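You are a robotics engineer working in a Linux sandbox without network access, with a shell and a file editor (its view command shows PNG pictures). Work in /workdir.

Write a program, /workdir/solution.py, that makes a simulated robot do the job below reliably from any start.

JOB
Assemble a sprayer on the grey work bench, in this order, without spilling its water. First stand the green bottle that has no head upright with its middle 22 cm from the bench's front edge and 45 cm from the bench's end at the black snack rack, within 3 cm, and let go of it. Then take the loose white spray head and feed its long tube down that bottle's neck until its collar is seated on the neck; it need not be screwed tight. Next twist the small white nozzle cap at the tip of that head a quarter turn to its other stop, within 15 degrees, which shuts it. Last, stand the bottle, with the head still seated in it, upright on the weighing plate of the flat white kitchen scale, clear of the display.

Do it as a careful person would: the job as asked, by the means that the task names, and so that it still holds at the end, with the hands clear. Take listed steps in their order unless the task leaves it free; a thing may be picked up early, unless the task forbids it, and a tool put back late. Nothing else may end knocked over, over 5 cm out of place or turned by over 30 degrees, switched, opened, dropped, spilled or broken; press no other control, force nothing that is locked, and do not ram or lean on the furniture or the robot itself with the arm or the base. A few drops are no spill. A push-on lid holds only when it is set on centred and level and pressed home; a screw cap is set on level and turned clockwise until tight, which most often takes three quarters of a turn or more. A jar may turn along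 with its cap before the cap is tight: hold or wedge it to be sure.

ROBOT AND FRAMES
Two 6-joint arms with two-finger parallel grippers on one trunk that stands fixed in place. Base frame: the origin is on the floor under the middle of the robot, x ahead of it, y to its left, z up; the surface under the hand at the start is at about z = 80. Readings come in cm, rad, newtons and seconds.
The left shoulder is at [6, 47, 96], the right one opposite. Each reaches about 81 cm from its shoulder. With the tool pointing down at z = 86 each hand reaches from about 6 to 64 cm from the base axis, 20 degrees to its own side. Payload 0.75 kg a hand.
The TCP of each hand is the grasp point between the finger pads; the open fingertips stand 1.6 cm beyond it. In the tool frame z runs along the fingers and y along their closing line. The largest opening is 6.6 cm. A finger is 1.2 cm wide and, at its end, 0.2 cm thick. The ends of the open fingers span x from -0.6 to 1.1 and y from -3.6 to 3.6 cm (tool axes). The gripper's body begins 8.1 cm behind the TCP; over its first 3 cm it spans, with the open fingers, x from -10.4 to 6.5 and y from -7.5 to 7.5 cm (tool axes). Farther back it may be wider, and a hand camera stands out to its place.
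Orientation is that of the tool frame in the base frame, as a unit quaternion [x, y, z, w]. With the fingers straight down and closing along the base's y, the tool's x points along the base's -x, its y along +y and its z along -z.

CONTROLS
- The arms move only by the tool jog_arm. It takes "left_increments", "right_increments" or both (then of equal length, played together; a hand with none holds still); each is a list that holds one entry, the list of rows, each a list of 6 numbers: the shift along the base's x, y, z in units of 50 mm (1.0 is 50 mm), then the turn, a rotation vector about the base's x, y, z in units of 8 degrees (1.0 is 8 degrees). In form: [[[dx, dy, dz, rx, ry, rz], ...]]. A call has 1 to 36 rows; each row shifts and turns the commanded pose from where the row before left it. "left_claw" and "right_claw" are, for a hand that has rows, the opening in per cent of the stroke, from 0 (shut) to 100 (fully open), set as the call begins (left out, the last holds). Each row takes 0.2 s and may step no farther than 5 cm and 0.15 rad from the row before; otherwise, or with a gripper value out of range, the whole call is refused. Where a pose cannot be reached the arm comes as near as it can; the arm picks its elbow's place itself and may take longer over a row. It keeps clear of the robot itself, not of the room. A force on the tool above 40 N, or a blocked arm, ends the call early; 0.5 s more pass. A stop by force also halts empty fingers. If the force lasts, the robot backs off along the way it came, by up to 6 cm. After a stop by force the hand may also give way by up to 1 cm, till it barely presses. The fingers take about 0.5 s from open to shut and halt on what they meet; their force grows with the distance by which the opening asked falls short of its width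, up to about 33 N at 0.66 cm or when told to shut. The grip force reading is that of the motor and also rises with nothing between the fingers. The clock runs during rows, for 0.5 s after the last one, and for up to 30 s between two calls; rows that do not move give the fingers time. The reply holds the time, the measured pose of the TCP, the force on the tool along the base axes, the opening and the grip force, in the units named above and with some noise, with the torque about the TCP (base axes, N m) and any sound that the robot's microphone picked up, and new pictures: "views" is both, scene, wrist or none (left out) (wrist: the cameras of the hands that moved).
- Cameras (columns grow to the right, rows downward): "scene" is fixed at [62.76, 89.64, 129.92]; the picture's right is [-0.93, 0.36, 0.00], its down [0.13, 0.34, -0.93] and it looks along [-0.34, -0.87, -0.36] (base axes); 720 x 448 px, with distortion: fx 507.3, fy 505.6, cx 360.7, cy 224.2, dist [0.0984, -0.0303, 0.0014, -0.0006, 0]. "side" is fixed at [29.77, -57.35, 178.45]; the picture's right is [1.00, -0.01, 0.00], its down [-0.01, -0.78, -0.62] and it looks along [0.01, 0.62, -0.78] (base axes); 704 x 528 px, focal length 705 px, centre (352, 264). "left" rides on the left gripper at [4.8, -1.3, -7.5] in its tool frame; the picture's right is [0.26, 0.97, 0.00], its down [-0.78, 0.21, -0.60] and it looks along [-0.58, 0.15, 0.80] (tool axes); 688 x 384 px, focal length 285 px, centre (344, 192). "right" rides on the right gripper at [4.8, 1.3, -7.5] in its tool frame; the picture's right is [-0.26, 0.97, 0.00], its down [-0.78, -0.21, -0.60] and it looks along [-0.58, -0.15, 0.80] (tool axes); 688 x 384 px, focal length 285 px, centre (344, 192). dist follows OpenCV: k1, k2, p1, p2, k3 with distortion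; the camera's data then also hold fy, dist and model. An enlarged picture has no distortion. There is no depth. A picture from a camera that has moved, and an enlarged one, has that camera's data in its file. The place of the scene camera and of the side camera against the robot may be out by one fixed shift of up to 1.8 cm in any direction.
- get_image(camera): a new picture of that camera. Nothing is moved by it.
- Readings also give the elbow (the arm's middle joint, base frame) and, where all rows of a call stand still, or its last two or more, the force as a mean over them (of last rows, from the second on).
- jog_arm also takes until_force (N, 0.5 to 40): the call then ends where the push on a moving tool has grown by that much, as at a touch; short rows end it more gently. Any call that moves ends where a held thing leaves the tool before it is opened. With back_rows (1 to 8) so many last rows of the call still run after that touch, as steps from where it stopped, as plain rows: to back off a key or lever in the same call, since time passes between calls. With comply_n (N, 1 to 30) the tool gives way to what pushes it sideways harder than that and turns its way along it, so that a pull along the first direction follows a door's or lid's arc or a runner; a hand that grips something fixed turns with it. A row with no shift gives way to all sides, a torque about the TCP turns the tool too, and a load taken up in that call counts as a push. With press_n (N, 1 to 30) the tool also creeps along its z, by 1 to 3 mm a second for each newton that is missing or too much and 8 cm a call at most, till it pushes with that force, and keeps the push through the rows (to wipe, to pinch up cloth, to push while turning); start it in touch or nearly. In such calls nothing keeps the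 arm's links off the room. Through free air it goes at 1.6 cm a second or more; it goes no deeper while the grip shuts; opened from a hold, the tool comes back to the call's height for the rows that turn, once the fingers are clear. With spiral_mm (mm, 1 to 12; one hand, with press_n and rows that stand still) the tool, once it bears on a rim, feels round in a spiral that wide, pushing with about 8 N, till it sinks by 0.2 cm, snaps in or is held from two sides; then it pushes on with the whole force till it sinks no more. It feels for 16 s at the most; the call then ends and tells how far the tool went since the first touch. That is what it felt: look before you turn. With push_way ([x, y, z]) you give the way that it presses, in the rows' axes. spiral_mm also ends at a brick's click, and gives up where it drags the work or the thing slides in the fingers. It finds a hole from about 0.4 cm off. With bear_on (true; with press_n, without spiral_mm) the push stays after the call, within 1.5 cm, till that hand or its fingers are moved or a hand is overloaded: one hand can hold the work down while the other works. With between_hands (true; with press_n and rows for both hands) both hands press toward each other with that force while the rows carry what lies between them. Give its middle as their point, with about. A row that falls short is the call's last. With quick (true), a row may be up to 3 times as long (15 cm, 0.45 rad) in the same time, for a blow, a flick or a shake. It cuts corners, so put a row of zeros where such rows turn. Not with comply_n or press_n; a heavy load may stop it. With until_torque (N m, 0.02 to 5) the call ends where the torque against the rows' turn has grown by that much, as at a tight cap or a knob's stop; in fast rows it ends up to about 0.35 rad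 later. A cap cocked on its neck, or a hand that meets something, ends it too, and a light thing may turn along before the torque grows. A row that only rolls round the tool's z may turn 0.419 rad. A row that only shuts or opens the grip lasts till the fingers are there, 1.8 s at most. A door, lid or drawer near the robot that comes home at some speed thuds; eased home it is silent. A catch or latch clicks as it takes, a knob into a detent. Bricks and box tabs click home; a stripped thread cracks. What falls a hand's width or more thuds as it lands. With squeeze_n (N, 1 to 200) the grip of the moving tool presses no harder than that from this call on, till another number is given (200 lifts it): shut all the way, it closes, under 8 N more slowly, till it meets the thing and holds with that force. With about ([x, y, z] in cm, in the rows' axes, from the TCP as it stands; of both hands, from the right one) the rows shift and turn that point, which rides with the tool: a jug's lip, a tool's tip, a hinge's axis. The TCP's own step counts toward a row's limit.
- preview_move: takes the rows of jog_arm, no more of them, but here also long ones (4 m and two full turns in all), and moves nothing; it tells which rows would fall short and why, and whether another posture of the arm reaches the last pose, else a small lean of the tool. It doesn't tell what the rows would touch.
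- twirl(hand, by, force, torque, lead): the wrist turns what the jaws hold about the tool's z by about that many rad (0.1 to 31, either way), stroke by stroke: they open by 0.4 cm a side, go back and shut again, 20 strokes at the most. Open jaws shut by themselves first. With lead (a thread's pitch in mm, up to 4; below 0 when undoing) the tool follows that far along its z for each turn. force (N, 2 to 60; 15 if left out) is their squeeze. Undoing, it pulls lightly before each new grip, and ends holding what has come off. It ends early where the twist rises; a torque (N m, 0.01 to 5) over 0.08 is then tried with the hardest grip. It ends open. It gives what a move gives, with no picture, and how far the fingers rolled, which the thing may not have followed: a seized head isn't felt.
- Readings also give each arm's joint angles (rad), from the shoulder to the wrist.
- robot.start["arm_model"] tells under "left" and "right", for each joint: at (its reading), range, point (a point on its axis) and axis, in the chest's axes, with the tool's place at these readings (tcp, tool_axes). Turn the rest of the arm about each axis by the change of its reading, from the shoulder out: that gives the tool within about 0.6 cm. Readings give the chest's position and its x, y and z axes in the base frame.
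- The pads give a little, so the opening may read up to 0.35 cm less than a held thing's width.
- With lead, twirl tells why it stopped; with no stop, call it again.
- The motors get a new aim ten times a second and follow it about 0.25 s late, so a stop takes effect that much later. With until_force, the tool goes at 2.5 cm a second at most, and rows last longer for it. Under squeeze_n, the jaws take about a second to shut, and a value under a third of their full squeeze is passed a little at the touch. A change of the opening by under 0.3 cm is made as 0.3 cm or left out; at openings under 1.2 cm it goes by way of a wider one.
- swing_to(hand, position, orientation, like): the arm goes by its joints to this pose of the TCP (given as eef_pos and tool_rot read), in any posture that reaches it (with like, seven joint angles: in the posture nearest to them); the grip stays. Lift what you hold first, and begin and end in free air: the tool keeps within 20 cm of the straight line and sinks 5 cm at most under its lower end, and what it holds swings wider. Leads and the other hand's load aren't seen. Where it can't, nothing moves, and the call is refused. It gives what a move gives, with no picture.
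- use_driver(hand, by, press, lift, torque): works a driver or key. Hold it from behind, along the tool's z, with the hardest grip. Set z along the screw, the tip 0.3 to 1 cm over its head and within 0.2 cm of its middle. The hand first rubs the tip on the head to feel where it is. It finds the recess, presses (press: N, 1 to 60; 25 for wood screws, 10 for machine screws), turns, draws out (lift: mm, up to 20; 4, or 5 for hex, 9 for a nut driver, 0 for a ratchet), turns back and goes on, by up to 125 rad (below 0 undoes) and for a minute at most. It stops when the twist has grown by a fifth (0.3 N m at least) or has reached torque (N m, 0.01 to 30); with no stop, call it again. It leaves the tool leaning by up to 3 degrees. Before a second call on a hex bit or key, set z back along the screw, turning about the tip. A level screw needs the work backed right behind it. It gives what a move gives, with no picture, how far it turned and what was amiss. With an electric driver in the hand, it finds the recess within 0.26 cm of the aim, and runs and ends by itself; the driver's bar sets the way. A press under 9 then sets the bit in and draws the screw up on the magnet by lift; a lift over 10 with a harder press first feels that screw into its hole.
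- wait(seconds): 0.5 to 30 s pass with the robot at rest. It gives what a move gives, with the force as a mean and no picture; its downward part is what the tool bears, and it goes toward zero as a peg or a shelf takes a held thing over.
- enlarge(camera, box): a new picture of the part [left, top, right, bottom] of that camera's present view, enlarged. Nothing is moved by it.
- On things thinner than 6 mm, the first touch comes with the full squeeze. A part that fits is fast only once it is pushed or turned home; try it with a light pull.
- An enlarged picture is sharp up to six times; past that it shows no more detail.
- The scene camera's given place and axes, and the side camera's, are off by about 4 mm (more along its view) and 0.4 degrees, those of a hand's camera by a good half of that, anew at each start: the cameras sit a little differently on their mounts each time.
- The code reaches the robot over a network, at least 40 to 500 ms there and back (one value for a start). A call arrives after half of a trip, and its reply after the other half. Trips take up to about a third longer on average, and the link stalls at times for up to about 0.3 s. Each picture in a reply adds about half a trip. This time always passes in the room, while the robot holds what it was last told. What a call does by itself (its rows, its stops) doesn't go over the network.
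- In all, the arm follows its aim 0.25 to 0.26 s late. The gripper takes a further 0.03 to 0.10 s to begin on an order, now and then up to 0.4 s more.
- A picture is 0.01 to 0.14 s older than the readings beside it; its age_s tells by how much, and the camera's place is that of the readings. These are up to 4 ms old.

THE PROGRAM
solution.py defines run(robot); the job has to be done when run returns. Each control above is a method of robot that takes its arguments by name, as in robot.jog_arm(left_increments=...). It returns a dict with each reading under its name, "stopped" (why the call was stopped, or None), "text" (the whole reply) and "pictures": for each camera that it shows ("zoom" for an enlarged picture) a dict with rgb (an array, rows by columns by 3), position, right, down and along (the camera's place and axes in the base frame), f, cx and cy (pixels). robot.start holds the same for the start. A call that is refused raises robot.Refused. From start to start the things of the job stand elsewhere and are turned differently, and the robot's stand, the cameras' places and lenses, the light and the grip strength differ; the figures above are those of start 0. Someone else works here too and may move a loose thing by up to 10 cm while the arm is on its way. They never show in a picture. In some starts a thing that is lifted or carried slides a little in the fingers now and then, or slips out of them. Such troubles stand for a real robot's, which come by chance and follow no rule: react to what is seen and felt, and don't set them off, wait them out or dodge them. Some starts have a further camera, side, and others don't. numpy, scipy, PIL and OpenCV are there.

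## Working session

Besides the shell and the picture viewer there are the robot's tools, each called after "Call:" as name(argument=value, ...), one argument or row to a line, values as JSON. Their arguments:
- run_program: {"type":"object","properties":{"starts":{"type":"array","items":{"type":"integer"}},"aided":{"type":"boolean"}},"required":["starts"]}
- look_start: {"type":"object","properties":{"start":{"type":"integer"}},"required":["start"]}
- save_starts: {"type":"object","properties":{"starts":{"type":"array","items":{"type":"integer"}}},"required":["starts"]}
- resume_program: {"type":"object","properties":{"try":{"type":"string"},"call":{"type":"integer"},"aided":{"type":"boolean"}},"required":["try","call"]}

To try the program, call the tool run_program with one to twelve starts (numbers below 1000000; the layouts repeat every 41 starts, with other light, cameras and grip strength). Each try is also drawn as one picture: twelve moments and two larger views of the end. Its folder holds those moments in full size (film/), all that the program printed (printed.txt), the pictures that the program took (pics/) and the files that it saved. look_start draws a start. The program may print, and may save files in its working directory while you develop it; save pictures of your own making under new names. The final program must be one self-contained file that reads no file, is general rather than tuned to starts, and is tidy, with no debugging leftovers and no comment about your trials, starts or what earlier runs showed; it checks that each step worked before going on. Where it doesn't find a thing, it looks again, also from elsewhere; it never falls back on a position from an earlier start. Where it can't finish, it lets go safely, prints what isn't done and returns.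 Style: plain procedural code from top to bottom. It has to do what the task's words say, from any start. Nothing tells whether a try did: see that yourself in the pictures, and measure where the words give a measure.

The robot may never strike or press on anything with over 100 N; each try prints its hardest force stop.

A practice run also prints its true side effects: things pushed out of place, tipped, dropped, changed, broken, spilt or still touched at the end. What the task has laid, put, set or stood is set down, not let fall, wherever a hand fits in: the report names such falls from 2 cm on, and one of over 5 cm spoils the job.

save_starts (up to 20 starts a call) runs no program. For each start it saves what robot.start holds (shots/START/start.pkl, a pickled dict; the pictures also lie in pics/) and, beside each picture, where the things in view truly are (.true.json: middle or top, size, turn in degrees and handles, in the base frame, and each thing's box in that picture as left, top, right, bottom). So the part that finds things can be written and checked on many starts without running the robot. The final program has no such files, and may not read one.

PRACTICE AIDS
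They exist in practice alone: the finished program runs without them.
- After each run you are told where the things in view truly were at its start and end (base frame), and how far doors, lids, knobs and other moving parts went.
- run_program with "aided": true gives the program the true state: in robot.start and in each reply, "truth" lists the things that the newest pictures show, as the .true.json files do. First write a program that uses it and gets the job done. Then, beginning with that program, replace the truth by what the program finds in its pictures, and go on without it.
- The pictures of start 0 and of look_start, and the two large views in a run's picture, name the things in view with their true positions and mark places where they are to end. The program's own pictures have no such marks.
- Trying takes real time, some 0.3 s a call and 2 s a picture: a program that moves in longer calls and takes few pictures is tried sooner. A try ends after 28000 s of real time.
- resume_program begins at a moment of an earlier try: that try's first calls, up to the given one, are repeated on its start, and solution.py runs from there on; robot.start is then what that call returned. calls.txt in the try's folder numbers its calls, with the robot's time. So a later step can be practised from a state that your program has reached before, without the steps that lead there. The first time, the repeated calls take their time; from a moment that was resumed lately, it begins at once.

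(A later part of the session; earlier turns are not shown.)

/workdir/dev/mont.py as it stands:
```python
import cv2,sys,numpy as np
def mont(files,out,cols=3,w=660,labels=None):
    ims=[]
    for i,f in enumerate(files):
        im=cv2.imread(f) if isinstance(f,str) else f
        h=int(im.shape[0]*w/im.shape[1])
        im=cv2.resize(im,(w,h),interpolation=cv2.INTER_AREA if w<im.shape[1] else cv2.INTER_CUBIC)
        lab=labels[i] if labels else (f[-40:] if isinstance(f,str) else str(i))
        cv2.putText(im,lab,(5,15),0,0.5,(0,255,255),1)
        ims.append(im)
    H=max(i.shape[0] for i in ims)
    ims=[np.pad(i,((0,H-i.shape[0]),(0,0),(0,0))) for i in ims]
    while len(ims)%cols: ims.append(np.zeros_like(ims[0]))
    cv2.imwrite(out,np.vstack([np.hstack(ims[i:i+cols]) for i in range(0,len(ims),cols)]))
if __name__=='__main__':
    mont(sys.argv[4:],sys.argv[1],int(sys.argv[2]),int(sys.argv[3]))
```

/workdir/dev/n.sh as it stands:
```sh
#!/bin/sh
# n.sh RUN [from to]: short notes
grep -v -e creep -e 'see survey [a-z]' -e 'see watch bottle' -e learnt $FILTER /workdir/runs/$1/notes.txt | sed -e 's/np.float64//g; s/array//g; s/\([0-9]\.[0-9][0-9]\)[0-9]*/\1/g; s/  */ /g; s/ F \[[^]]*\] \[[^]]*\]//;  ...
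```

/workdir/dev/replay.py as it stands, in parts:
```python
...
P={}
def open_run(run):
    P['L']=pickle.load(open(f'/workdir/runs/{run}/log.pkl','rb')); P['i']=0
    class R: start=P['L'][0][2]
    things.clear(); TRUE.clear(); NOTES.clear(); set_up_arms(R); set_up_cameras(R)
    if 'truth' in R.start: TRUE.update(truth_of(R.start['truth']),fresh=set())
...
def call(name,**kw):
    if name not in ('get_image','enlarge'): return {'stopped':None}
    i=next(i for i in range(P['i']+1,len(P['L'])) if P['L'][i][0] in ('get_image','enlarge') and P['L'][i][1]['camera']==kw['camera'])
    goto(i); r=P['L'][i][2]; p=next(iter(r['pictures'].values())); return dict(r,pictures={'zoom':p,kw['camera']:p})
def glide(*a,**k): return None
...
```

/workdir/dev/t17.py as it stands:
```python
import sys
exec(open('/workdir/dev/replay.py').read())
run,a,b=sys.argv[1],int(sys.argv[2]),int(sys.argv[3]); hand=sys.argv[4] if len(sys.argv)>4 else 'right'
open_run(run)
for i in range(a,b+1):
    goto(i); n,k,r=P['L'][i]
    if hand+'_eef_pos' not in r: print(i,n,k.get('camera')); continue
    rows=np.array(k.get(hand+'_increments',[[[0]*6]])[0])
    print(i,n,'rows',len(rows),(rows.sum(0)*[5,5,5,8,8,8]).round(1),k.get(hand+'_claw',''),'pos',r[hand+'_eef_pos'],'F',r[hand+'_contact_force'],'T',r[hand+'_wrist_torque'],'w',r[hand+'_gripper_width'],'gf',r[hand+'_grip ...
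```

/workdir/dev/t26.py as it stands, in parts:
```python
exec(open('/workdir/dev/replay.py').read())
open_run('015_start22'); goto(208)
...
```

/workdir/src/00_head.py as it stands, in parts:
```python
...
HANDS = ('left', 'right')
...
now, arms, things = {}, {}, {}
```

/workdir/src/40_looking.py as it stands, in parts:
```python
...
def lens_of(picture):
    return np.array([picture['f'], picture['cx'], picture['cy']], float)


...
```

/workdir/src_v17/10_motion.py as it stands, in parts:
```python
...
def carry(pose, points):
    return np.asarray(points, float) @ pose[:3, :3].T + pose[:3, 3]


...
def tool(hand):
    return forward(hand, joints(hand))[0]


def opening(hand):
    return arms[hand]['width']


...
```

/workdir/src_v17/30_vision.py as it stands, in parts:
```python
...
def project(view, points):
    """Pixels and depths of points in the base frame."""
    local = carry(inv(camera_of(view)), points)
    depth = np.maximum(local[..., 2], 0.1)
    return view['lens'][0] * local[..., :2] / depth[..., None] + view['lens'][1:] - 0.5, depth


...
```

```bash
cd /workdir && FILTER="-e see" W=200 dev/n.sh 020_start111 | sed -n 1,140p
```

```text
[7 t=9] check spot w 6.60 6.60 TRUE bottle [52.9 13.8 80. ] tilt 0 spot err [-0.52 0.25 0. ] bottle-spot [8.9 7.8 0. ]
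[7 t=9] plan bottle 0.22 [ 0.87 0.29 1.06 -0.52 1.46 -2.13]
[14 t=46] check grip w 2.34 6.60 TRUE bottle [52.5 13.9 80. ] tilt 0
[17 t=52] check over w 2.34 6.60 TRUE bottle [42.8 5.6 81. ] tilt 0
[18 t=54] check down w 2.34 6.60 TRUE bottle [42.7 5.4 80.1] tilt 1 rel [-16.75 26.79 -10.99] fit-true [-10.73 -9.41 0.51] [-0. 0.8 0.3] 
[23 t=63] check placed w 6.60 6.60 TRUE bottle [42.7 5.3 80. ] tilt 0 spot err [-0.52 0.25 0. ] bottle-spot [-1.3 -0.7 0. ]
[23 t=63] plan head 1.43 101.95 [ 0.83 -0.2 1.56 -0.05 1.86 2.37] [0.59 0.11 1.51 1.14 0.81 1.84] [-0.94 0. -0.34] [32, 96]
[30 t=80] check grip head w 2.42 6.60 TRUE bottle [42.7 5.3 80. ] tilt 0 tcp in head [1.63 0.32 4.85]
[38 t=97] check watch w 2.42 6.60 TRUE bottle [42.7 5.3 80. ] tilt 0 rel [ 0.31 0.08 14.49] fit-true [-0.01 -0.38 0.19] [1. 0.1 1.4] 
[38 t=97] feed 14.68 miss 0.97 gap [0.54 2.29]
[43 t=109] check watch w 2.39 6.60 TRUE bottle [42.7 5.3 80. ] tilt 0 rel [ 0.16 -0.55 14.26] fit-true [-0.01 -0.26 0.16] [ 0.5 -0.2 1.6] 
[43 t=109] feed 14.42 miss 0.02 gap [0.03 0.7 ]
[48 t=123] check watch w 2.39 6.60 TRUE bottle [42.7 5.3 80. ] tilt 0 rel [ 0.03 -0.02 9.1 ] fit-true [-0.05 -0.33 0.23] [ 0.7 -0. 1.8] 
[48 t=123] feed 9.33 miss 0.10 gap [0.1 0.8]
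[53 t=134] check watch w 2.39 6.60 TRUE bottle [42.7 5.3 80. ] tilt 0 rel [-0.16 0.58 1.6 ] fit-true [-0.02 -0.18 -0.02] [-0.2 -0. 0.6] 
[53 t=134] collar [0.44 1.58] tilt 1.56
[60 t=147] peck [0. 0. 0.] height by reading 0.74
[60 t=147] check peck w 2.39 6.60 TRUE bottle [42.8 5.2 80.1] tilt 1 rel [0.07 0.12 0.75] fit-true [-0.25 0.28 0.83] [-0.6 -0.7 0.7] 
[65 t=154] check watch w 2.39 6.60 TRUE bottle [42.7 5.3 80. ] tilt 0 rel [ 0.18 -0.01 1.7 ] fit-true [ 0. -0.1 -0.16] [0.1 0.3 0.3] 
[65 t=154] collar [0.22 1.54] tilt 1.92
[73 t=168] peck [0. 0. 0.] height by reading 0.68
[73 t=168] check peck w 2.39 6.60 TRUE bottle [42.7 5.3 80. ] tilt 1 rel [0.02 0.03 0.85] fit-true [ 0.16 -0.15 0.7 ] [-0.4 -0.3 0.3] 
[78 t=175] check watch w 2.39 6.60 TRUE bottle [42.7 5.3 80. ] tilt 0 rel [0.13 0.1 1.9 ] fit-true [-0.04 -0.07 -0.12] [0.2 0.5 0.6] 
[78 t=175] collar [0.1 1.78] tilt 1.80
[82 t=184] peck [0. 0. 0.] height by reading 0.64
[82 t=184] check peck w 2.39 6.60 TRUE bottle [42.7 5.2 80. ] tilt 1 rel [0.02 0.19 0.79] fit-true [ 0.07 -0.16 0.99] [-0.6 -1.4 -0.1] 
[87 t=191] check watch w 2.39 6.60 TRUE bottle [42.7 5.3 80. ] tilt 0 rel [0.04 0.05 1.85] fit-true [-0. -0.05 -0.11] [-0.1 0. 0.5] 
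[87 t=191] collar [0.03 1.73] tilt 1.30
[89 t=197] peck [0. 0. 0.] height by reading 0.65
[89 t=197] check peck w 2.39 6.60 TRUE bottle [42.8 5.2 80. ] tilt 0 rel [0.02 0.19 0.79] fit-true [ 0.01 -0.18 0.94] [-0.4 -1.2 0.5] 
[94 t=204] check watch w 2.39 6.60 TRUE bottle [42.7 5.3 80. ] tilt 0 rel [0.08 0.14 1.65] fit-true [-0.02 -0.06 -0.09] [0.3 0.2 0.7] 
[94 t=204] collar [0.1 1.56] tilt 1.21
[103 t=219] peck [0. 0. 0.] height by reading 0.71
[103 t=219] check peck w 2.39 6.60 TRUE bottle [42.8 5.2 80. ] tilt 1 rel [-0.1 -0. 0.88] fit-true [0.16 0.08 0.67] [-1.4 -0.1 1.3] 
[108 t=226] check watch w 2.39 6.60 TRUE bottle [42.7 5.2 80. ] tilt 0 rel [0.01 0.11 1.88] fit-true [-0.04 -0.14 -0.09] [-0.2 0.4 0.7] 
[108 t=226] collar [0.04 1.8 ] tilt 2.66
[119 t=245] peck [0. 0. 0.] height by reading 0.69
[119 t=245] check peck w 2.39 6.60 TRUE bottle [42.7 5.2 80. ] tilt 0 rel [0.01 0.21 0.78] fit-true [-0.04 -0.24 1.02] [-0.1 -0.1 0.1] 
[124 t=252] check watch w 2.39 6.60 TRUE bottle [42.7 5.2 80. ] tilt 0 rel [0.02 0.18 1.74] fit-true [-0.03 -0.15 -0.05] [-0.2 0.4 0.5] 
[124 t=252] collar [0.03 1.69] tilt 2.32
[126 t=258] peck [0. 0. 0.] height by reading 0.68
[126 t=258] check peck w 2.39 6.60 TRUE bottle [42.8 5.2 80. ] tilt 1 rel [0.06 0.15 0.84] fit-true [-0.07 -0.12 0.85] [ 0.1 -1.3 0.5] 
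[131 t=265] check watch w 2.39 6.60 TRUE bottle [42.7 5.2 80. ] tilt 0 rel [0.28 0.22 1.79] fit-true [-0.09 -0.08 -0.1 ] [0.1 0.3 0.7] 
[131 t=265] collar [0.23 1.69] tilt 1.81
[141 t=282] peck [0. 0. 0.] height by reading 0.72
[141 t=282] check peck w 2.39 6.60 TRUE bottle [42.8 5.2 80. ] tilt 0 rel [-0.21 0.12 0.88] fit-true [0.4 0.01 0.81] [-2.1 -0.1 1.3] 
[146 t=289] check watch w 2.39 6.60 TRUE bottle [42.8 5.2 80. ] tilt 0 rel [-0.2 0.18 1.74] fit-true [ 0.09 -0.18 -0.08] [-0.2 0.2 0.5] 
[146 t=289] collar [0.12 1.66] tilt 3.85
[157 t=307] peck [0. 0. 0.] height by reading 0.64
[157 t=307] check peck w 2.39 6.60 TRUE bottle [42.8 5.2 80. ] tilt 0 rel [-0.03 0.27 0.84] fit-true [-0.08 -0.26 0.82] [ 1.2 -1.3 -0.8] 
[162 t=314] check watch w 2.39 6.60 TRUE bottle [42.8 5.2 80. ] tilt 0 rel [0.08 0.34 1.89] fit-true [ 0.02 -0.06 -0.09] [0.2 0.1 1. ] 
[162 t=314] collar [0.3 1.8] tilt 2.11
[172 t=331] peck [0. 0. 0.] height by reading 0.78
[172 t=331] check peck w 2.39 6.60 TRUE bottle [42.8 5.1 80. ] tilt 0 rel [0.1 0.19 0.83] fit-true [-0. 0.09 0.97] [-1.5 -0.2 1.6] 
[177 t=339] check watch w 2.39 6.60 TRUE bottle [42.8 5.2 80. ] tilt 0 rel [0.12 0.25 1.89] fit-true [ 0.02 -0.13 -0.1 ] [0.1 0.6 0.6] 
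[177 t=339] collar [0.18 1.79] tilt 3.55
[186 t=355] peck [0. 0. 0.] height by reading 0.68
[186 t=355] check peck w 2.39 6.60 TRUE bottle [42.8 5.1 80. ] tilt 0 rel [0.06 0.15 0.84] fit-true [ 0.07 -0.03 0.95] [ 1.3 -2.7 -0.1] 
[191 t=362] check watch w 2.39 6.60 TRUE bottle [42.8 5.2 80. ] tilt 0 rel [0.09 0.06 1.95] fit-true [ 0.08 -0.02 -0.13] [-0.1 0.4 0.9] 
[191 t=362] collar [0.17 1.81] tilt 0.63
[201 t=379] peck [0. 0. 0.] height by reading 0.68
[201 t=379] check peck w 2.39 6.60 TRUE bottle [42.8 5.1 80. ] tilt 0 rel [0.02 0.16 0.84] fit-true [ 0.15 -0.11 0.98] [-1.2 0.1 1.5] 
[206 t=386] check watch w 2.39 6.60 TRUE bottle [42.8 5.1 80. ] tilt 0 rel [-0.07 0.31 1.79] fit-true [-0. -0.18 -0.14] [-0. 0.3 1. ] 
[206 t=386] collar [0.14 1.65] tilt 1.84
[216 t=403] peck [0. 0. 0.] height by reading 0.72
[216 t=403] check peck w 2.39 6.60 TRUE bottle [42.8 5.1 80. ] tilt 0 rel [0.1 0.14 0.84] fit-true [-0.18 -0.01 0.81] [-0.5 -0.4 1.7] 
[221 t=410] check watch w 2.39 6.60 TRUE bottle [42.8 5.1 80. ] tilt 0 rel [0.06 0.25 1.74] fit-true [ 0.03 -0.1 -0.14] [-0.1 0.1 0.6] 
[221 t=410] collar [0.17 1.6 ] tilt 2.93
[229 t=424] peck [0. 0. 0.] height by reading 0.64
[229 t=424] check peck w 2.39 6.60 TRUE bottle [42.8 5.1 80. ] tilt 0 rel [-0.08 0.09 0.79] fit-true [0.17 0.05 0.81] [ 0.6 -0.9 -0.1] 
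[234 t=431] check watch w 2.39 6.60 TRUE bottle [42.8 5.1 80. ] tilt 0 rel [-0.23 0.14 1.75] fit-true [ 0.08 -0.11 -0.08] [0.1 0.1 0.9] 
[234 t=431] collar [0.15 1.67] tilt 1.59
[244 t=449] peck [0. 0. 0.] height by reading 0.66
[244 t=449] check peck w 2.39 6.60 TRUE bottle [42.8 5.1 80. ] tilt 0 rel [-0.45 0.11 0.84] fit-true [ 0.31 -0.08 0.83] [-0.9 -0.7 2.5] 
[250 t=459] check seated w 6.58 6.60 TRUE bottle [42.8 5.1 80. ] tilt 0 rel [-0.21 0.67 0.52] fit-true [ 0.07 -0.64 1.15] [ 25.5 4.9 -16. ] 
[257 t=469] plan head 2.48 118.35 [ 0.52 -0.25 2.33 2.28 0.79 0.78] [0.74 0.01 1.64 0.85 0.42 2.22] [-0.94 0. -0.34] [32, 96]
[265 t=506] check grip head w 2.39 6.60 TRUE bottle [42.8 5.1 80. ] tilt 0 tcp in head [2.01 0.23 5.03]
[270 t=513] check watch w 2.39 6.60 TRUE bottle [42.8 5.1 80. ] tilt 0 rel [-0.15 0.71 0.51] fit-true [-0.01 -0.04 -0.05] [0.2 0.3 1.5] 
[270 t=513] collar [0.69 0.45] tilt 24.81
[277 t=528] peck [0. 0. 0.] height by reading 1.78
[277 t=528] check peck w 2.39 6.60 TRUE bottle [42.9 4.8 80.1] tilt 1 rel [ 0.13 -0.08 0.65] fit-true [-0.28 0.75 -0.19] [-23.1 -10. -0.2] 
[282 t=536] check watch w 2.39 6.60 TRUE bottle [42.9 4.9 80. ] tilt 0 rel [ 0.1 -0.3 1.7] fit-true [ 0.08 0.01 -0.16] [-0.7 0.1 1.3] 
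[282 t=536] collar [0.34 1.54] tilt 1.95
[286 t=545] peck [0. 0. 0.] height by reading -0.03
[286 t=545] check peck w 2.39 6.60 TRUE bottle [43. 4.8 80. ] tilt 0 rel [ 0.02 -0.06 0.04] fit-true [ 0.16 -0.23 1.5 ] [-1.9 -1.3 0.8] 
[290 t=550] check watch w 2.39 6.60 TRUE bottle [43. 4.8 80. ] tilt 0 rel [ 0.02 -0.06 0.04] fit-true [ 0.03 0.04 -0.1 ] [-0.1 -0.1 1.2] 
[290 t=550] collar [ 0.06 -0.06] tilt 2.73
[295 t=560] check seated w 6.58 6.60 TRUE bottle [43. 4.8 80. ] tilt 0 rel [-0.01 -0.05 0. ] fit-true [ 0.06 0.03 -0.06] [0.6 2.2 1.7] 
[295 t=560] plan twist 0.13 [ 0.53 -0.37 2.4 2.22 0.68 1.41] hold 0.78 [ 0.7 0.11 1.71 1.5 0.58 -1.65] [ 0.26 0.94 -0.24] [-0.06 -0.23 -0.97]
[304 t=576] check collar w 6.58 2.91 TRUE bottle [43.1 4.8 80.1] tilt 1 rel [ 0.12 -0.03 -0.05] fit-true [-0.07 0.01 -0.01] [0.4 1.4 1.7] 
[312 t=591] check nozzle gripped w 1.43 2.91 TRUE bottle [43.1 4.8 80. ] tilt 1 nozzle 89.90
[316 t=598] rib 1.01 14.10 74.94 0.36
[316 t=598] check nozzle left w 3.04 2.91 TRUE bottle [43.2 4.8 80. ] tilt 1 nozzle 0.00
[330 t=628] plan carry 0.27 [ 0.52 0.54 1.06 1.32 1.31 -1.54] [-0.25 0.94 -0.24] [ 0.06 -0.23 -0.97] [-0.25 0.94 -0.24]
[338 t=662] check collar w 6.60 2.91 TRUE bottle [43.1 4.8 80. ] tilt 1 rel [0.18 0.09 0. ] fit-true [-0.51 -0.59 0.53] [ 1.4 -1. 1.4] 
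[341 t=668] check lifted w 6.60 2.91 TRUE bottle [43.2 4.6 83.5] tilt 2 rel [ 0.02 0.19 -0.03] fit-true [-0.35 -0.69 0.56] [ 3. -0.2 0.7] 
[342 t=668] grip [0. 0.02 0.08 0.11] [-0.22 -0.21 0.02] [ 0. -0.3 0.1 0.5 -0.5 0.1]
[343 t=671] check down w 6.60 2.91 TRUE bottle [43.2 4.6 80. ] tilt 1 rel [0.04 0.02 0. ] fit-true [-0.38 -0.53 0.53] [ 1.5 -1. 0.7] 
[349 t=681] way [ -6.08 -21.63 -0. ]
[349 t=681] check final w 6.60 6.60 TRUE bottle [43.1 4.6 80. ] tilt 0 rel [ 0.09 -0.05 0. ] fit-true [-0.42 -0.45 0.53] [ 1.2 -0.5 0.7] nozzle 0.00 bottle-pan [ 6. 21.6 0. ]
[354 t=694] plan carry 0.27 [ 0.49 0.54 1.07 1.33 1.31 -1.54] [-0.22 0.94 -0.24] [ 0.06 -0.24 -0.97] [-0.22 0.94 -0.24]
[362 t=725] check collar w 6.60 2.91 TRUE bottle [43.2 4.6 80. ] tilt 1 rel [0.14 0.02 0. ] fit-true [-0.5 -0.48 0.49] [ 0.8 -1.1 0.2] 
[364 t=728] check lifted w 6.60 2.91 TRUE bottle [43.3 4.5 83.6] tilt 1 rel [-0.03 0.08 -0.04] fit-true [-0.33 -0.53 0.54] [ 1.3 -0.8 0.2] 
[365 t=728] grip [0. 0.03 0.1 0.11] [-0.24 -0.21 -0.02] [-0. -0.2 0. 0.1 -0.1 0.2]
[366 t=733] check down w 6.60 2.91 TRUE bottle [43.3 4.6 80. ] tilt 0 rel [0.04 0.02 0. ] fit-true [-0.4 -0.48 0.49] [ 0.8 -1.1 0.2] 
[372 t=742] way [ -6.13 -21.6 -0. ]
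[372 t=742] check final w 6.60 6.60 TRUE bottle [43.2 4.6 80. ] tilt 0 rel [ 0.09 -0.05 0. ] fit-true [-0.45 -0.41 0.49] [ 0.6 -0.6 0.2] nozzle 0.00 bottle-pan [ 6.1 21.6 0. ]
[379 t=760] plan carry 0.27 [ 0.48 0.53 1.07 1.33 1.31 -1.54] [-0.22 0.95 -0.24] [ 0.05 -0.24 -0.97] [-0.22 0.95 -0.24]
[387 t=791] check collar w 6.60 2.91 TRUE bottle [43.4 4.6 80. ] tilt 1 rel [0.04 0.02 0. ] fit-true [-0.38 -0.39 0.47] [ 0.8 -1.2 -0.1] 
[389 t=795] check lifted w 6.60 2.91 TRUE bottle [43.4 4.5 83.4] tilt 1 rel [0.04 0.15 0.01] fit-true [-0.37 -0.52 0.46] [ 1.8 -0.7 -0.6] 
[390 t=795] grip [0. 0.04 0.1 0.1 ] [-0.14 -0.21 0.08] [-0.1 -0.2 0.1 0.1 0.2 0.1]
[391 t=799] check down w 6.60 2.91 TRUE bottle [43.5 4.6 80. ] tilt 0 rel [-0.01 0.05 0. ] fit-true [-0.32 -0.41 0.47] [ 0.5 -0.7 -0.1] 
[397 t=809] way [ -6.39 -21.68 -0. ]
[397 t=809] check final w 6.60 6.60 TRUE bottle [43.5 4.6 80. ] tilt 0 rel [-0.01 0.05 0. ] fit-true [-0.32 -0.41 0.47] [ 0.5 -0.7 -0.1] nozzle 0.00 bottle-pan [ 6.4 21.6 0. ]
[404 t=827] plan carry 0.27 [ 0.49 0.54 1.06 1.32 1.31 -1.54] [-0.23 0.94 -0.24] [ 0.06 -0.24 -0.97] [-0.23 0.94 -0.24]
[415 t=869] check collar w 6.60 2.94 TRUE bottle [43.4 4.5 80. ] tilt 0 rel [0.04 0.02 0. ] fit-true [-0.37 -0.47 0.47] [ 0.8 -1.2 0.4] 
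[417 t=873] check lifted w 6.60 2.94 TRUE bottle [43.6 4.4 83.5] tilt 1 rel [-0.02 0.08 0.01] fit-true [-0.31 -0.52 0.46] [ 1.5 -0.1 -0.1] 
[418 t=873] grip [0. 0.04 0.08 0.09] [-0.11 -0.2 0.09] [-0. -0. -0. 0.3 -0.1 0.1]
[419 t=877] check down w 6.60 2.94 TRUE bottle [43.8 4.6 80. ] tilt 0 rel [ 0.09 -0.05 0. ] fit-true [-0.42 -0.39 0.47] [ 0.5 -0.7 0.4] 
[425 t=886] way [ -6.75 -21.61 -0. ]
[425 t=886] check final w 6.60 6.60 TRUE bottle [43.8 4.6 80. ] tilt 0 rel [ 0.09 -0.05 0. ] fit-true [-0.42 -0.39 0.47] [ 0.5 -0.7 0.4] nozzle 0.00 bottle-pan [ 6.7 21.6 0. ]
```

```bash
cd /workdir && cat dev/x1.py dev/state.py | head -60; grep -h -e "nozzle gripped" -e "left the tool" -e "nozzle left" runs/020_*/notes.txt runs/017_*/notes.txt | sed -e 's/ F \[.*TRUE/ TRUE/; s/ r=[0-9]*//' | cut -c1-120 | awk '{printf "%s%s", $0, (/nozzle left/ ? "\n" : " | ")}' | sed -e 's/TRUE bottle \[[^]]*\]//g; s/check nozzle//g; s/\[[0-9]* t=[0-9]*\]//g; s/: the held.*com[a-z ]*//' | cut -c1-200
```

```text
def rel(tag):
    d = TRUE['head'][:3, 3] - TRUE['bottle'][:3, 3] - SEAT * Z
    note(tag, 'rel', d, 'tilt', TRUE['tilt'], 'bottle', TRUE['bottle'][:2, 3], 'by reading', carry(tool('left'), OFF) - GOAL, 'F', np.round(now['reading']['left_contact_force']))
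    return d
OFF = np.array([-4.16, -0.87, 1.66]); GOAL = np.array([49.9, 6.4, 93.4])
def _run(robot):
    loc = restore(robot)
    call('wait', seconds=0.5); d = rel('start'); note(arms['left']['lag'] * 1000)
    for dx, dy in ((0.3, 0), (0.3, 0.2), (-0.2, 0.1), (-0.1, -0.2), (0, 0.1)):
        creep('left', OFF, GOAL + [dx, dy, 0.7]); rel('crept %g %g' % (dx, dy))
        rise('left', 1.2 - (carry(tool('left'), OFF) - GOAL)[2]); rel('down')
        rise('left', 1.0); rel('up')
    for dx in (0.3, 0.22, 0.15, 0.08, 0, -0.08):
        GOAL[:2] = TRUE['bottle'][:2, 3]
        creep('left', OFF, GOAL + [dx, 0, 0.7]); rel('crept %g' % dx)
        rise('left', -0.4 - (carry(tool('left'), OFF) - GOAL)[2]); rel('peck')
        call('wait', seconds=1.5)
        if rel('waited')[2] < 0.3: break
        rise('left', 1.3 - (carry(tool('left'), OFF) - GOAL)[2]); rel('up')
"""state.py RUN CALL: replay the run's own program on its log up to CALL and save its state to dev/state.txt (python source)."""
import sys, pickle, importlib.util, os, base64, zlib, tempfile
run, N = sys.argv[1], int(sys.argv[2])
L = pickle.load(open(f'/workdir/runs/{run}/log.pkl', 'rb'))
spec = importlib.util.spec_from_file_location('old', f'/workdir/runs/{run}/solution.py'); m = importlib.util.module_from_spec(spec); spec.loader.exec_module(m)
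os.chdir(tempfile.mkdtemp())
class Stop(BaseException): pass
import copy
snap = {}
class Fake:
    class Refused(Exception): pass
    start = L[0][2]; i = 0
    def __getattr__(s, name):
        def f(**kw):
            if s.i >= N: 
                fr = sys._getframe(); loc = {}
                while fr:
                    if fr.f_code.co_name in ('feed_tube', 'seat_head', 'shut_nozzle', 'move_to_scale'):
                        loc.update({k: v for k, v in fr.f_locals.items() if k in ('heading', 'grasp', 'width', 'stations', 'in_hand') and k not in loc})
                    fr = fr.f_back
                snap['loc'] = loc
                raise Stop
            n, k, r = L[s.i + 1]
            if n != name or (name == 'swing_to' and abs(k['position'][0] - kw['position'][0]) > 1e-3): raise Fake.Refused()
            s.i += 1
            if s.i == N: snap['arms'] = copy.deepcopy(m.arms)
            return r
        return f
try: m.run(Fake())
except Stop: pass
names = {id(getattr(m, n)): n for n in ('BOTTLE', 'HEAD', 'SCALE', 'EDGE', 'SPRAYER', 'FURNITURE')}
st = dict(arms=snap['arms'], things={k: dict(v, parts=names[id(v['parts'])]) for k, v in m.things.items()}, now={k: v for k, v in m.now.items() if k not in ('robot', 'reading')}, loc=snap.get('loc', {}), true=m.TRUE)
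open('/workdir/dev/state.txt', 'w').write('STATE = %r\n' % base64.b64encode(zlib.compress(pickle.dumps(st))) + '''
def restore(robot):
    import base64, zlib
    st = pickle.loads(zlib.decompress(base64.b64decode(STATE)))
    arms.update(st['arms']); now.update(st['now'], robot=robot, reading=robot.start); TRUE.update(st['true'])
    things.update({k: dict(v, parts=globals()[v['parts']]) for k, v in st['things'].items()})
    return st['loc']
''')
print('saved', list(st['things']), list(st['loc']))
  gripped w 1.44 3.20  tilt 1 nozzle 90.00 |   left w 3.04 3.20  tilt 1 nozzle 0.00
  gripped w 1.48 2.96  tilt 0 nozzle 89.80 |   left w 3.00 2.96  tilt 1 nozzle 0.00
  gripped w 1.41 3.04  tilt 1 nozzle 90.00 |   left w 3.00 3.04  tilt 1 nozzle 0.00
  gripped w 1.47 3.12  tilt 1 nozzle 89.80 |   left w 3.03 3.12  tilt 1 nozzle 0.00
  gripped w 1.48 3.12  tilt 0 nozzle 90.00 |   left w 2.99 3.12  tilt 0 nozzle 0.00
  gripped w 1.29 3.15  tilt 1 nozzle 90.00 |  stopped left stopped in row 19 (left hand)|   left w 3.00 3.15  tilt 0 nozzle 18.80
  gripped w 1.25 3.19  tilt 1 nozzle 18.70 |  stopped left stopped in row 7 (left hand)|   left w 3.00 3.19  tilt 1 nozzle 14.90
  gripped w 1.37 3.19  tilt 1 nozzle 14.80 |  stopped left stopped in row 12 (left hand)|   left w 3.00 3.19  tilt 1 nozzle 1.10
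  gripped w 1.40 3.02  tilt 1 nozzle 89.90 |   left w 3.02 3.02  tilt 1 nozzle 0.00
  gripped w 1.50 3.06  tilt 1 nozzle 90.00 |   left w 2.99 3.06  tilt 1 nozzle 0.00
  gripped w 1.40 3.02  tilt 0 nozzle 87.40 |   left w 3.01 3.02  tilt 0 nozzle 0.00
  gripped w 1.43 2.96  tilt 0 nozzle 90.00 |   left w 2.99 2.96  tilt 0 nozzle 0.00
  gripped w 1.43 2.91  tilt 1 nozzle 89.90 |   left w 3.04 2.91  tilt 1 nozzle 0.00
  gripped w 1.48 3.23  tilt 1 nozzle 90.00 |   left w 2.98 3.23  tilt 1 nozzle 0.00
  gripped w 1.39 3.00  tilt 0 nozzle 90.00 |   left w 2.97 3.00  tilt 0 nozzle 0.00
  gripped w 1.37 3.24  tilt 1 nozzle 90.00 |   left w 3.05 3.24  tilt 1 nozzle 0.00
  gripped w 1.36 3.11  tilt 2 nozzle 90.00 |   left w 3.04 3.10  tilt 2 nozzle 0.00
  gripped w 1.40 3.20  tilt 1 nozzle 89.50 |   left w 3.01 3.20  tilt 0 nozzle 0.00
 stopped right stopped in row 6 (right hand)|   gripped w 1.48 3.22  tilt 0 nozzle 90.00 |   left w 2.97 3.22  tilt 0 nozzle 0.00
```

```bash
cd /workdir && python3 dev/t17.py 020_start106 98 111 left | cut -c1-200; ls runs/020_start106/pics | sed -n 1,200p | tr '\n' ' ' | cut -c1-1500
```

```text
98 get_image left
99 jog_arm rows 3 [0. 0. 0. 0. 0. 0.] 51.515151515151516 pos [40.17, 16.0, 99.27] F [-3.2, 0.1, 4.7] T [0.27, 0.09, 0.34] w 3.38 gf 0.1 | [43.2  1.2 80.1] 1 
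100 jog_arm rows 3 [ 1.  -4.1 -0.3 -0.1  0.1 -1. ]  pos [41.2, 12.26, 98.75] F [-11.4, 6.2, 3.6] T [-0.03, -0.07, -0.15] w 3.38 gf 0.0 | [43.2  1.2 80.1] 1 
101 get_image left
102 jog_arm rows 4 [ 0.5 -4.   0.4 -0.8 -0.3 -0. ]  pos [41.5, 8.29, 99.05] F [-10.9, 7.9, 3.2] T [-0.27, -0.07, -0.33] w 3.38 gf 0.1 | [43.2  1.2 80.1] 1 
103 jog_arm rows 4 [ 0.3  0.3  0.7  0.1 -1.   0.2]  pos [41.87, 8.36, 99.16] F [-9.8, 3.3, -0.3] T [0.03, 0.07, 0.17] w 3.38 gf 0.0 | [43.2  1.2 80.1] 1 
104 jog_arm rows 3 [-0.4 -0.2 -0.5  0.7  0.4 -0.4]  pos [41.9, 8.34, 99.11] F [1.7, -0.6, -0.6] T [-0.39, -0.05, -0.16] w 3.38 gf 0.1 | [43.2  1.2 80.1] 1 
105 jog_arm rows 3 [-0.2 -0.   0.8 -0.2 -0.9 -0.1]  pos [41.75, 8.26, 98.97] F [8.7, -4.8, -4.9] T [0.25, 0.1, 0.35] w 3.38 gf 0.1 | [43.2  1.2 80.1] 1 
106 jog_arm rows 4 [ 0.4  0.1  0.5 -0.2 -0.9  0.3]  pos [41.78, 8.32, 99.06] F [-0.8, 0.3, -8.5] T [-0.2, 0.0, -0.01] w 3.38 gf 0.0 | [43.2  1.2 80.1] 1 
107 jog_arm rows 6 [0. 0. 0. 0. 0. 0.] 0.0 pos [41.75, 8.3, 99.28] F [-1.2, -0.5, -0.5] T [0.13, 0.04, 0.21] w 1.29 gf 10.1 | [43.2  1.1 80.1] 1 
108 jog_arm rows 19 [  -0.1   -0.    -0.1    8.2 -102.     3.4]  pos [41.24, 8.04, 99.36] F [0.9, -0.6, -0.7] T [0.01, 0.03, 0.08] w 0.0 gf 26.3 | [43.5  0.9 80.1] 0 stopped in row 19 (left hand): the
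109 jog_arm rows 3 [0. 0. 0. 0. 0. 0.] 45.45454545454546 pos [41.22, 8.04, 99.34] F [1.1, -1.1, -1.5] T [-0.27, 0.03, -0.05] w 3.0 gf 0.1 | [43.5  0.9 80.1] 0 
110 jog_arm rows 5 [-0.3  3.2  1.7 -0.9 -2.1  0.1]  pos [41.29, 11.08, 100.31] F [12.7, -9.0, -7.1] T [0.28, 0.02, 0.31] w 3.0 gf 0.1 | [43.5  0.9 80.1] 0 
111 enlarge left
000_left.json 000_left.png 000_right.json 000_right.png 000_scene.json 000_scene.png 000_side.json 000_side.png 003_left.json 003_left.png 006_left.json 006_left.png 008_left.json 008_left.png 012_left.json 012_left.png 014_left.json 014_left.png 027_left.json 027_left.png 034_left.json 034_left.png 036_left.json 036_left.png 049_right.json 049_right.png 052_right.json 052_right.png 057_right.json 057_right.png 060_right.json 060_right.png 064_zoom.json 064_zoom.png 066_zoom.json 066_zoom.png 082_zoom.json 082_zoom.png 084_zoom.json 084_zoom.png 097_zoom.json 097_zoom.png 099_zoom.json 099_zoom.png 110_right.json 110_right.png 115_right.json 115_right.png 120_left.json 120_left.png 124_left.json 124_left.png 135_zoom.json 135_zoom.png 147_left.json 147_left.png 149_left.json 149_left.png 151_left.json 151_left.png 156_right.json 156_right.png 159_right.json 159_right.png 165_left.json 165_left.png 169_left.json 169_left.png 177_zoom.json 177_zoom.png 188_left.json 188_left.png 190_left.json 190_left.png 195_right.json 195_right.png 198_right.json 198_right.png 203_left.json 203_left.png 207_left.json 207_left.png 214_zoom.json 214_zoom.png 225_right.json 225_right.png 227_right.json 227_right.png 230_right.json 230_right.png 234_right.json 234_right.png 237_right.json 237_right.png 244_right.json 244_right.png 252_left.json 252_left.png 255_right.json 255_right.png 257_right.json 257_right.png 261_right.json 261_right.png 265_right.json 265_right.png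 269_right.json 269_right.
```

```bash
cd /workdir && python3 dev/mont.py /tmp/m.png 2 688 runs/020_start106/o101_close_in_0_0.jpg runs/020_start106/o141_close_in_0_0.jpg runs/020_start106/o209_in_grip_0.jpg runs/020_start106/o232_in_grip_0.jpg; ls runs/020_start106/film
```

```text
00_0s.png
01_46s.png
02_72s.png
03_92s.png
04_117s.png
05_147s.png
06_183s.png
07_246s.png
08_318s.png
09_376s.png
10_487s.png
11_617s.png
```

View /tmp/m.png

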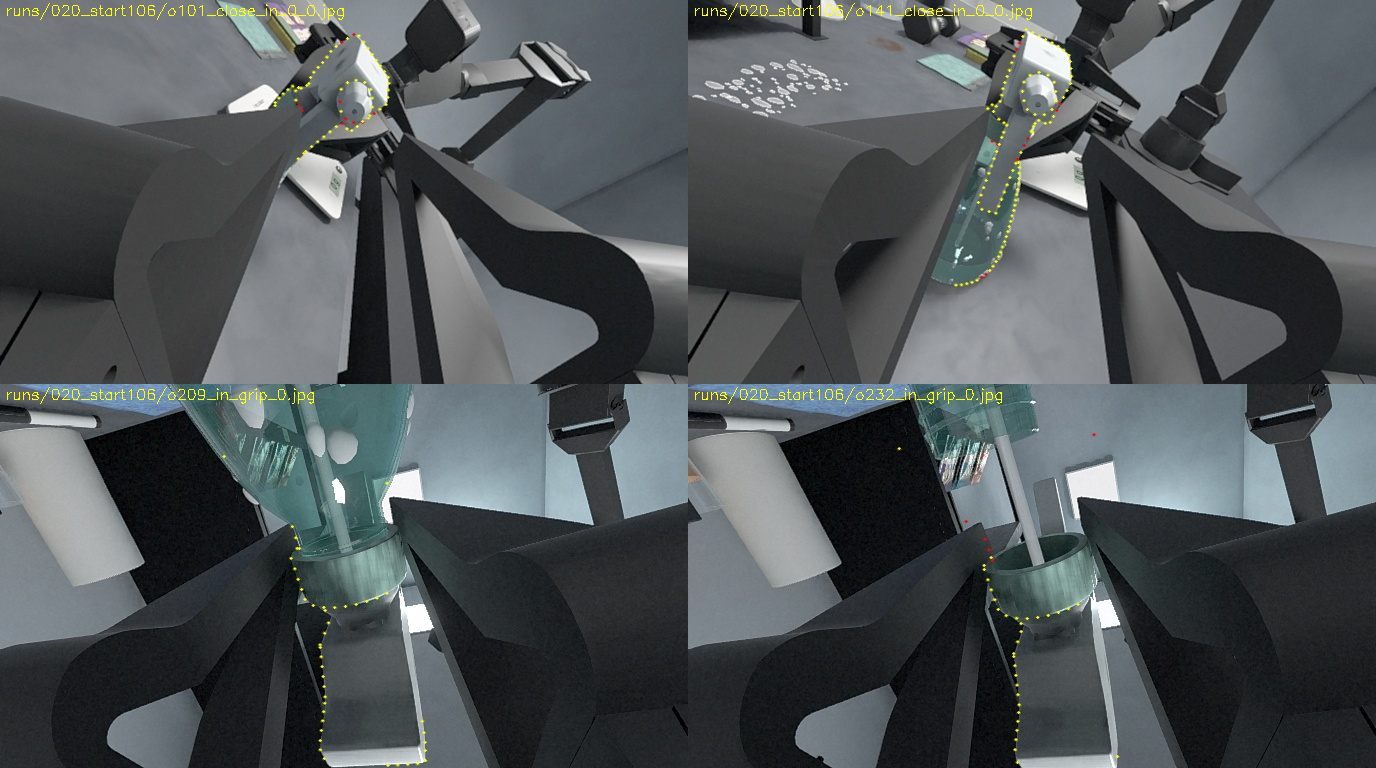

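```bash
cd /workdir && ls shots | wc -l && cat > dev/t31.py <<'E'
exec(open('/workdir/dev/replay.py').read())
tiles=[]
for s in (100,102,103,104,105,106,107,108,109,110,111):
    open_run(f'020_start{s}')
    st=P['L'][0][2]
    row=[]
    for hand in HANDS:
        p=st['pictures'][hand]
        view=dict(hand=hand,eye=dict(pose=tool(hand)),lens=lens_of(p))
        im=(255*(p['rgb'][...,::-1]/255.)**.6).astype(np.uint8)
        for side in (-1,1):
            pts=carry(tool(hand),[[x,side*(opening(hand)/2+y),1.7] for x,y in ((-.3,0),(.75,0),(.75,.2),(-.3,.2))])
            px=project(view,pts)[0]; c=px.mean(0).round().astype(int)
            if s==100: print(hand,side,c,arms[hand]['mount'][:3,3],lens_of(p))
            else: print(s,hand,arms[hand]['mount'][:3,3],lens_of(p)) if side==1 else 0
            crop=cv2.resize(im[c[1]-28:c[1]+28,c[0]-28:c[0]+28],None,fx=3,fy=3,interpolation=cv2.INTER_CUBIC)
            for q in px: cv2.circle(crop,tuple(((q-c+28+.5)*3).round().astype(int)),2,(0,255,255),-1)
            cv2.putText(crop,str(s),(2,12),0,.4,(0,0,255))
            row.append(crop)
    tiles.append(np.hstack(row))
tiles.append(0*tiles[0])
cv2.imwrite('/tmp/m.png',np.hstack([np.vstack(tiles[:6]),np.vstack(tiles[6:])]))
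E
python3 dev/t31.py
```

```text
45
left -1 [250 120] [ 4.73 -1.31 -7.52] [285.4 344.  192. ]
left 1 [435 164] [ 4.73 -1.31 -7.52] [285.4 344.  192. ]
right -1 [254 167] [ 4.85  1.35 -7.47] [285.4 344.  192. ]
right 1 [437 124] [ 4.85  1.35 -7.47] [285.4 344.  192. ]
102 left [ 4.72 -1.29 -7.49] [285.4 344.  192. ]
102 right [ 4.84  1.36 -7.46] [285.4 344.  192. ]
103 left [ 4.73 -1.33 -7.47] [285.4 344.  192. ]
103 right [ 4.85  1.32 -7.47] [285.4 344.  192. ]
104 left [ 4.74 -1.33 -7.49] [285.4 344.  192. ]
104 right [ 4.87  1.33 -7.48] [285.4 344.  192. ]
105 left [ 4.74 -1.31 -7.5 ] [285.4 344.  192. ]
105 right [ 4.86  1.34 -7.48] [285.4 344.  192. ]
106 left [ 4.73 -1.3  -7.5 ] [285.4 344.  192. ]
106 right [ 4.84  1.38 -7.46] [285.4 344.  192. ]
107 left [ 4.71 -1.31 -7.46] [285.4 344.  192. ]
107 right [ 4.81  1.33 -7.47] [285.4 344.  192. ]
108 left [ 4.73 -1.3  -7.51] [285.4 344.  192. ]
108 right [ 4.86  1.35 -7.47] [285.4 344.  192. ]
109 left [ 4.77 -1.32 -7.48] [285.4 344.  192. ]
109 right [ 4.85  1.29 -7.5 ] [285.4 344.  192. ]
110 left [ 4.74 -1.28 -7.52] [285.4 344.  192. ]
110 right [ 4.92  1.37 -7.42] [285.4 344.  192. ]
111 left [ 4.74 -1.32 -7.48] [285.4 344.  192. ]
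111 right [ 4.87  1.38 -7.48] [285.4 344.  192. ]
```

View /tmp/m.png

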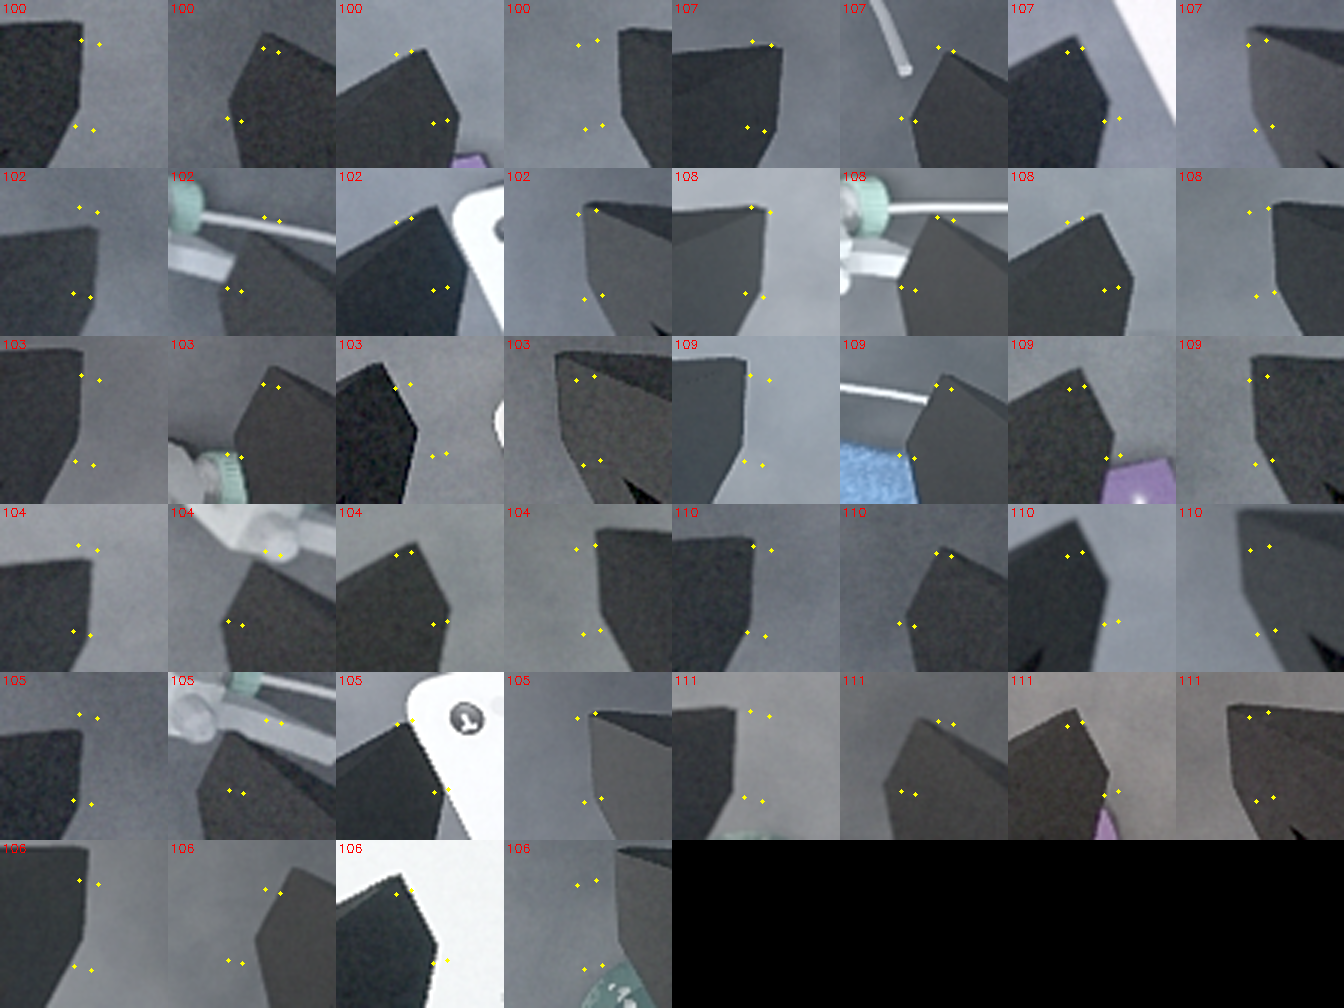

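```bash
cd /workdir && cat > dev/t32.py <<'E'
exec(open('/workdir/dev/replay.py').read())
open_run('020_start108')
st=P['L'][0][2]
tiles=[]
for hand in HANDS:
    p=st['pictures'][hand]
    view=dict(hand=hand,eye=dict(pose=tool(hand)),lens=lens_of(p))
    im=(255*(p['rgb'][...,::-1]/255.)**.6).astype(np.uint8)
    im=cv2.resize(im,None,fx=2,fy=2,interpolation=cv2.INTER_CUBIC)
    for side in (-1,1):
        line=np.array([[2.3,2.8,-3.7],[.75,.2,1.7],[.75,0,1.7],[-.3,0,1.7],[-1,0,-6.5]])
        pts=np.vstack([np.linspace(a,b,int(norm(a-b)/.5)+2) for a,b in zip(line,line[1:])])
        px=project(view,carry(tool(hand),(pts+[0,opening(hand)/2,0])*[1,side,1]))[0]
        for q in px: cv2.circle(im,tuple(((q+.5)*2).round().astype(int)),2,(0,255,255),-1)
    tiles.append(im[150:650])
cv2.imwrite('/tmp/m.png',np.vstack(tiles))
E
python3 dev/t32.py; ls shots | tr '\n' ' '
```

```text
0 10 11 12 13 14 15 16 17 18 19 2 20 21 22 23 24 25 26 27 28 29 3 30 31 32 33 34 35 36 37 38 39 4 40 41 42 43 44 45 5 6 7 8 9 
```

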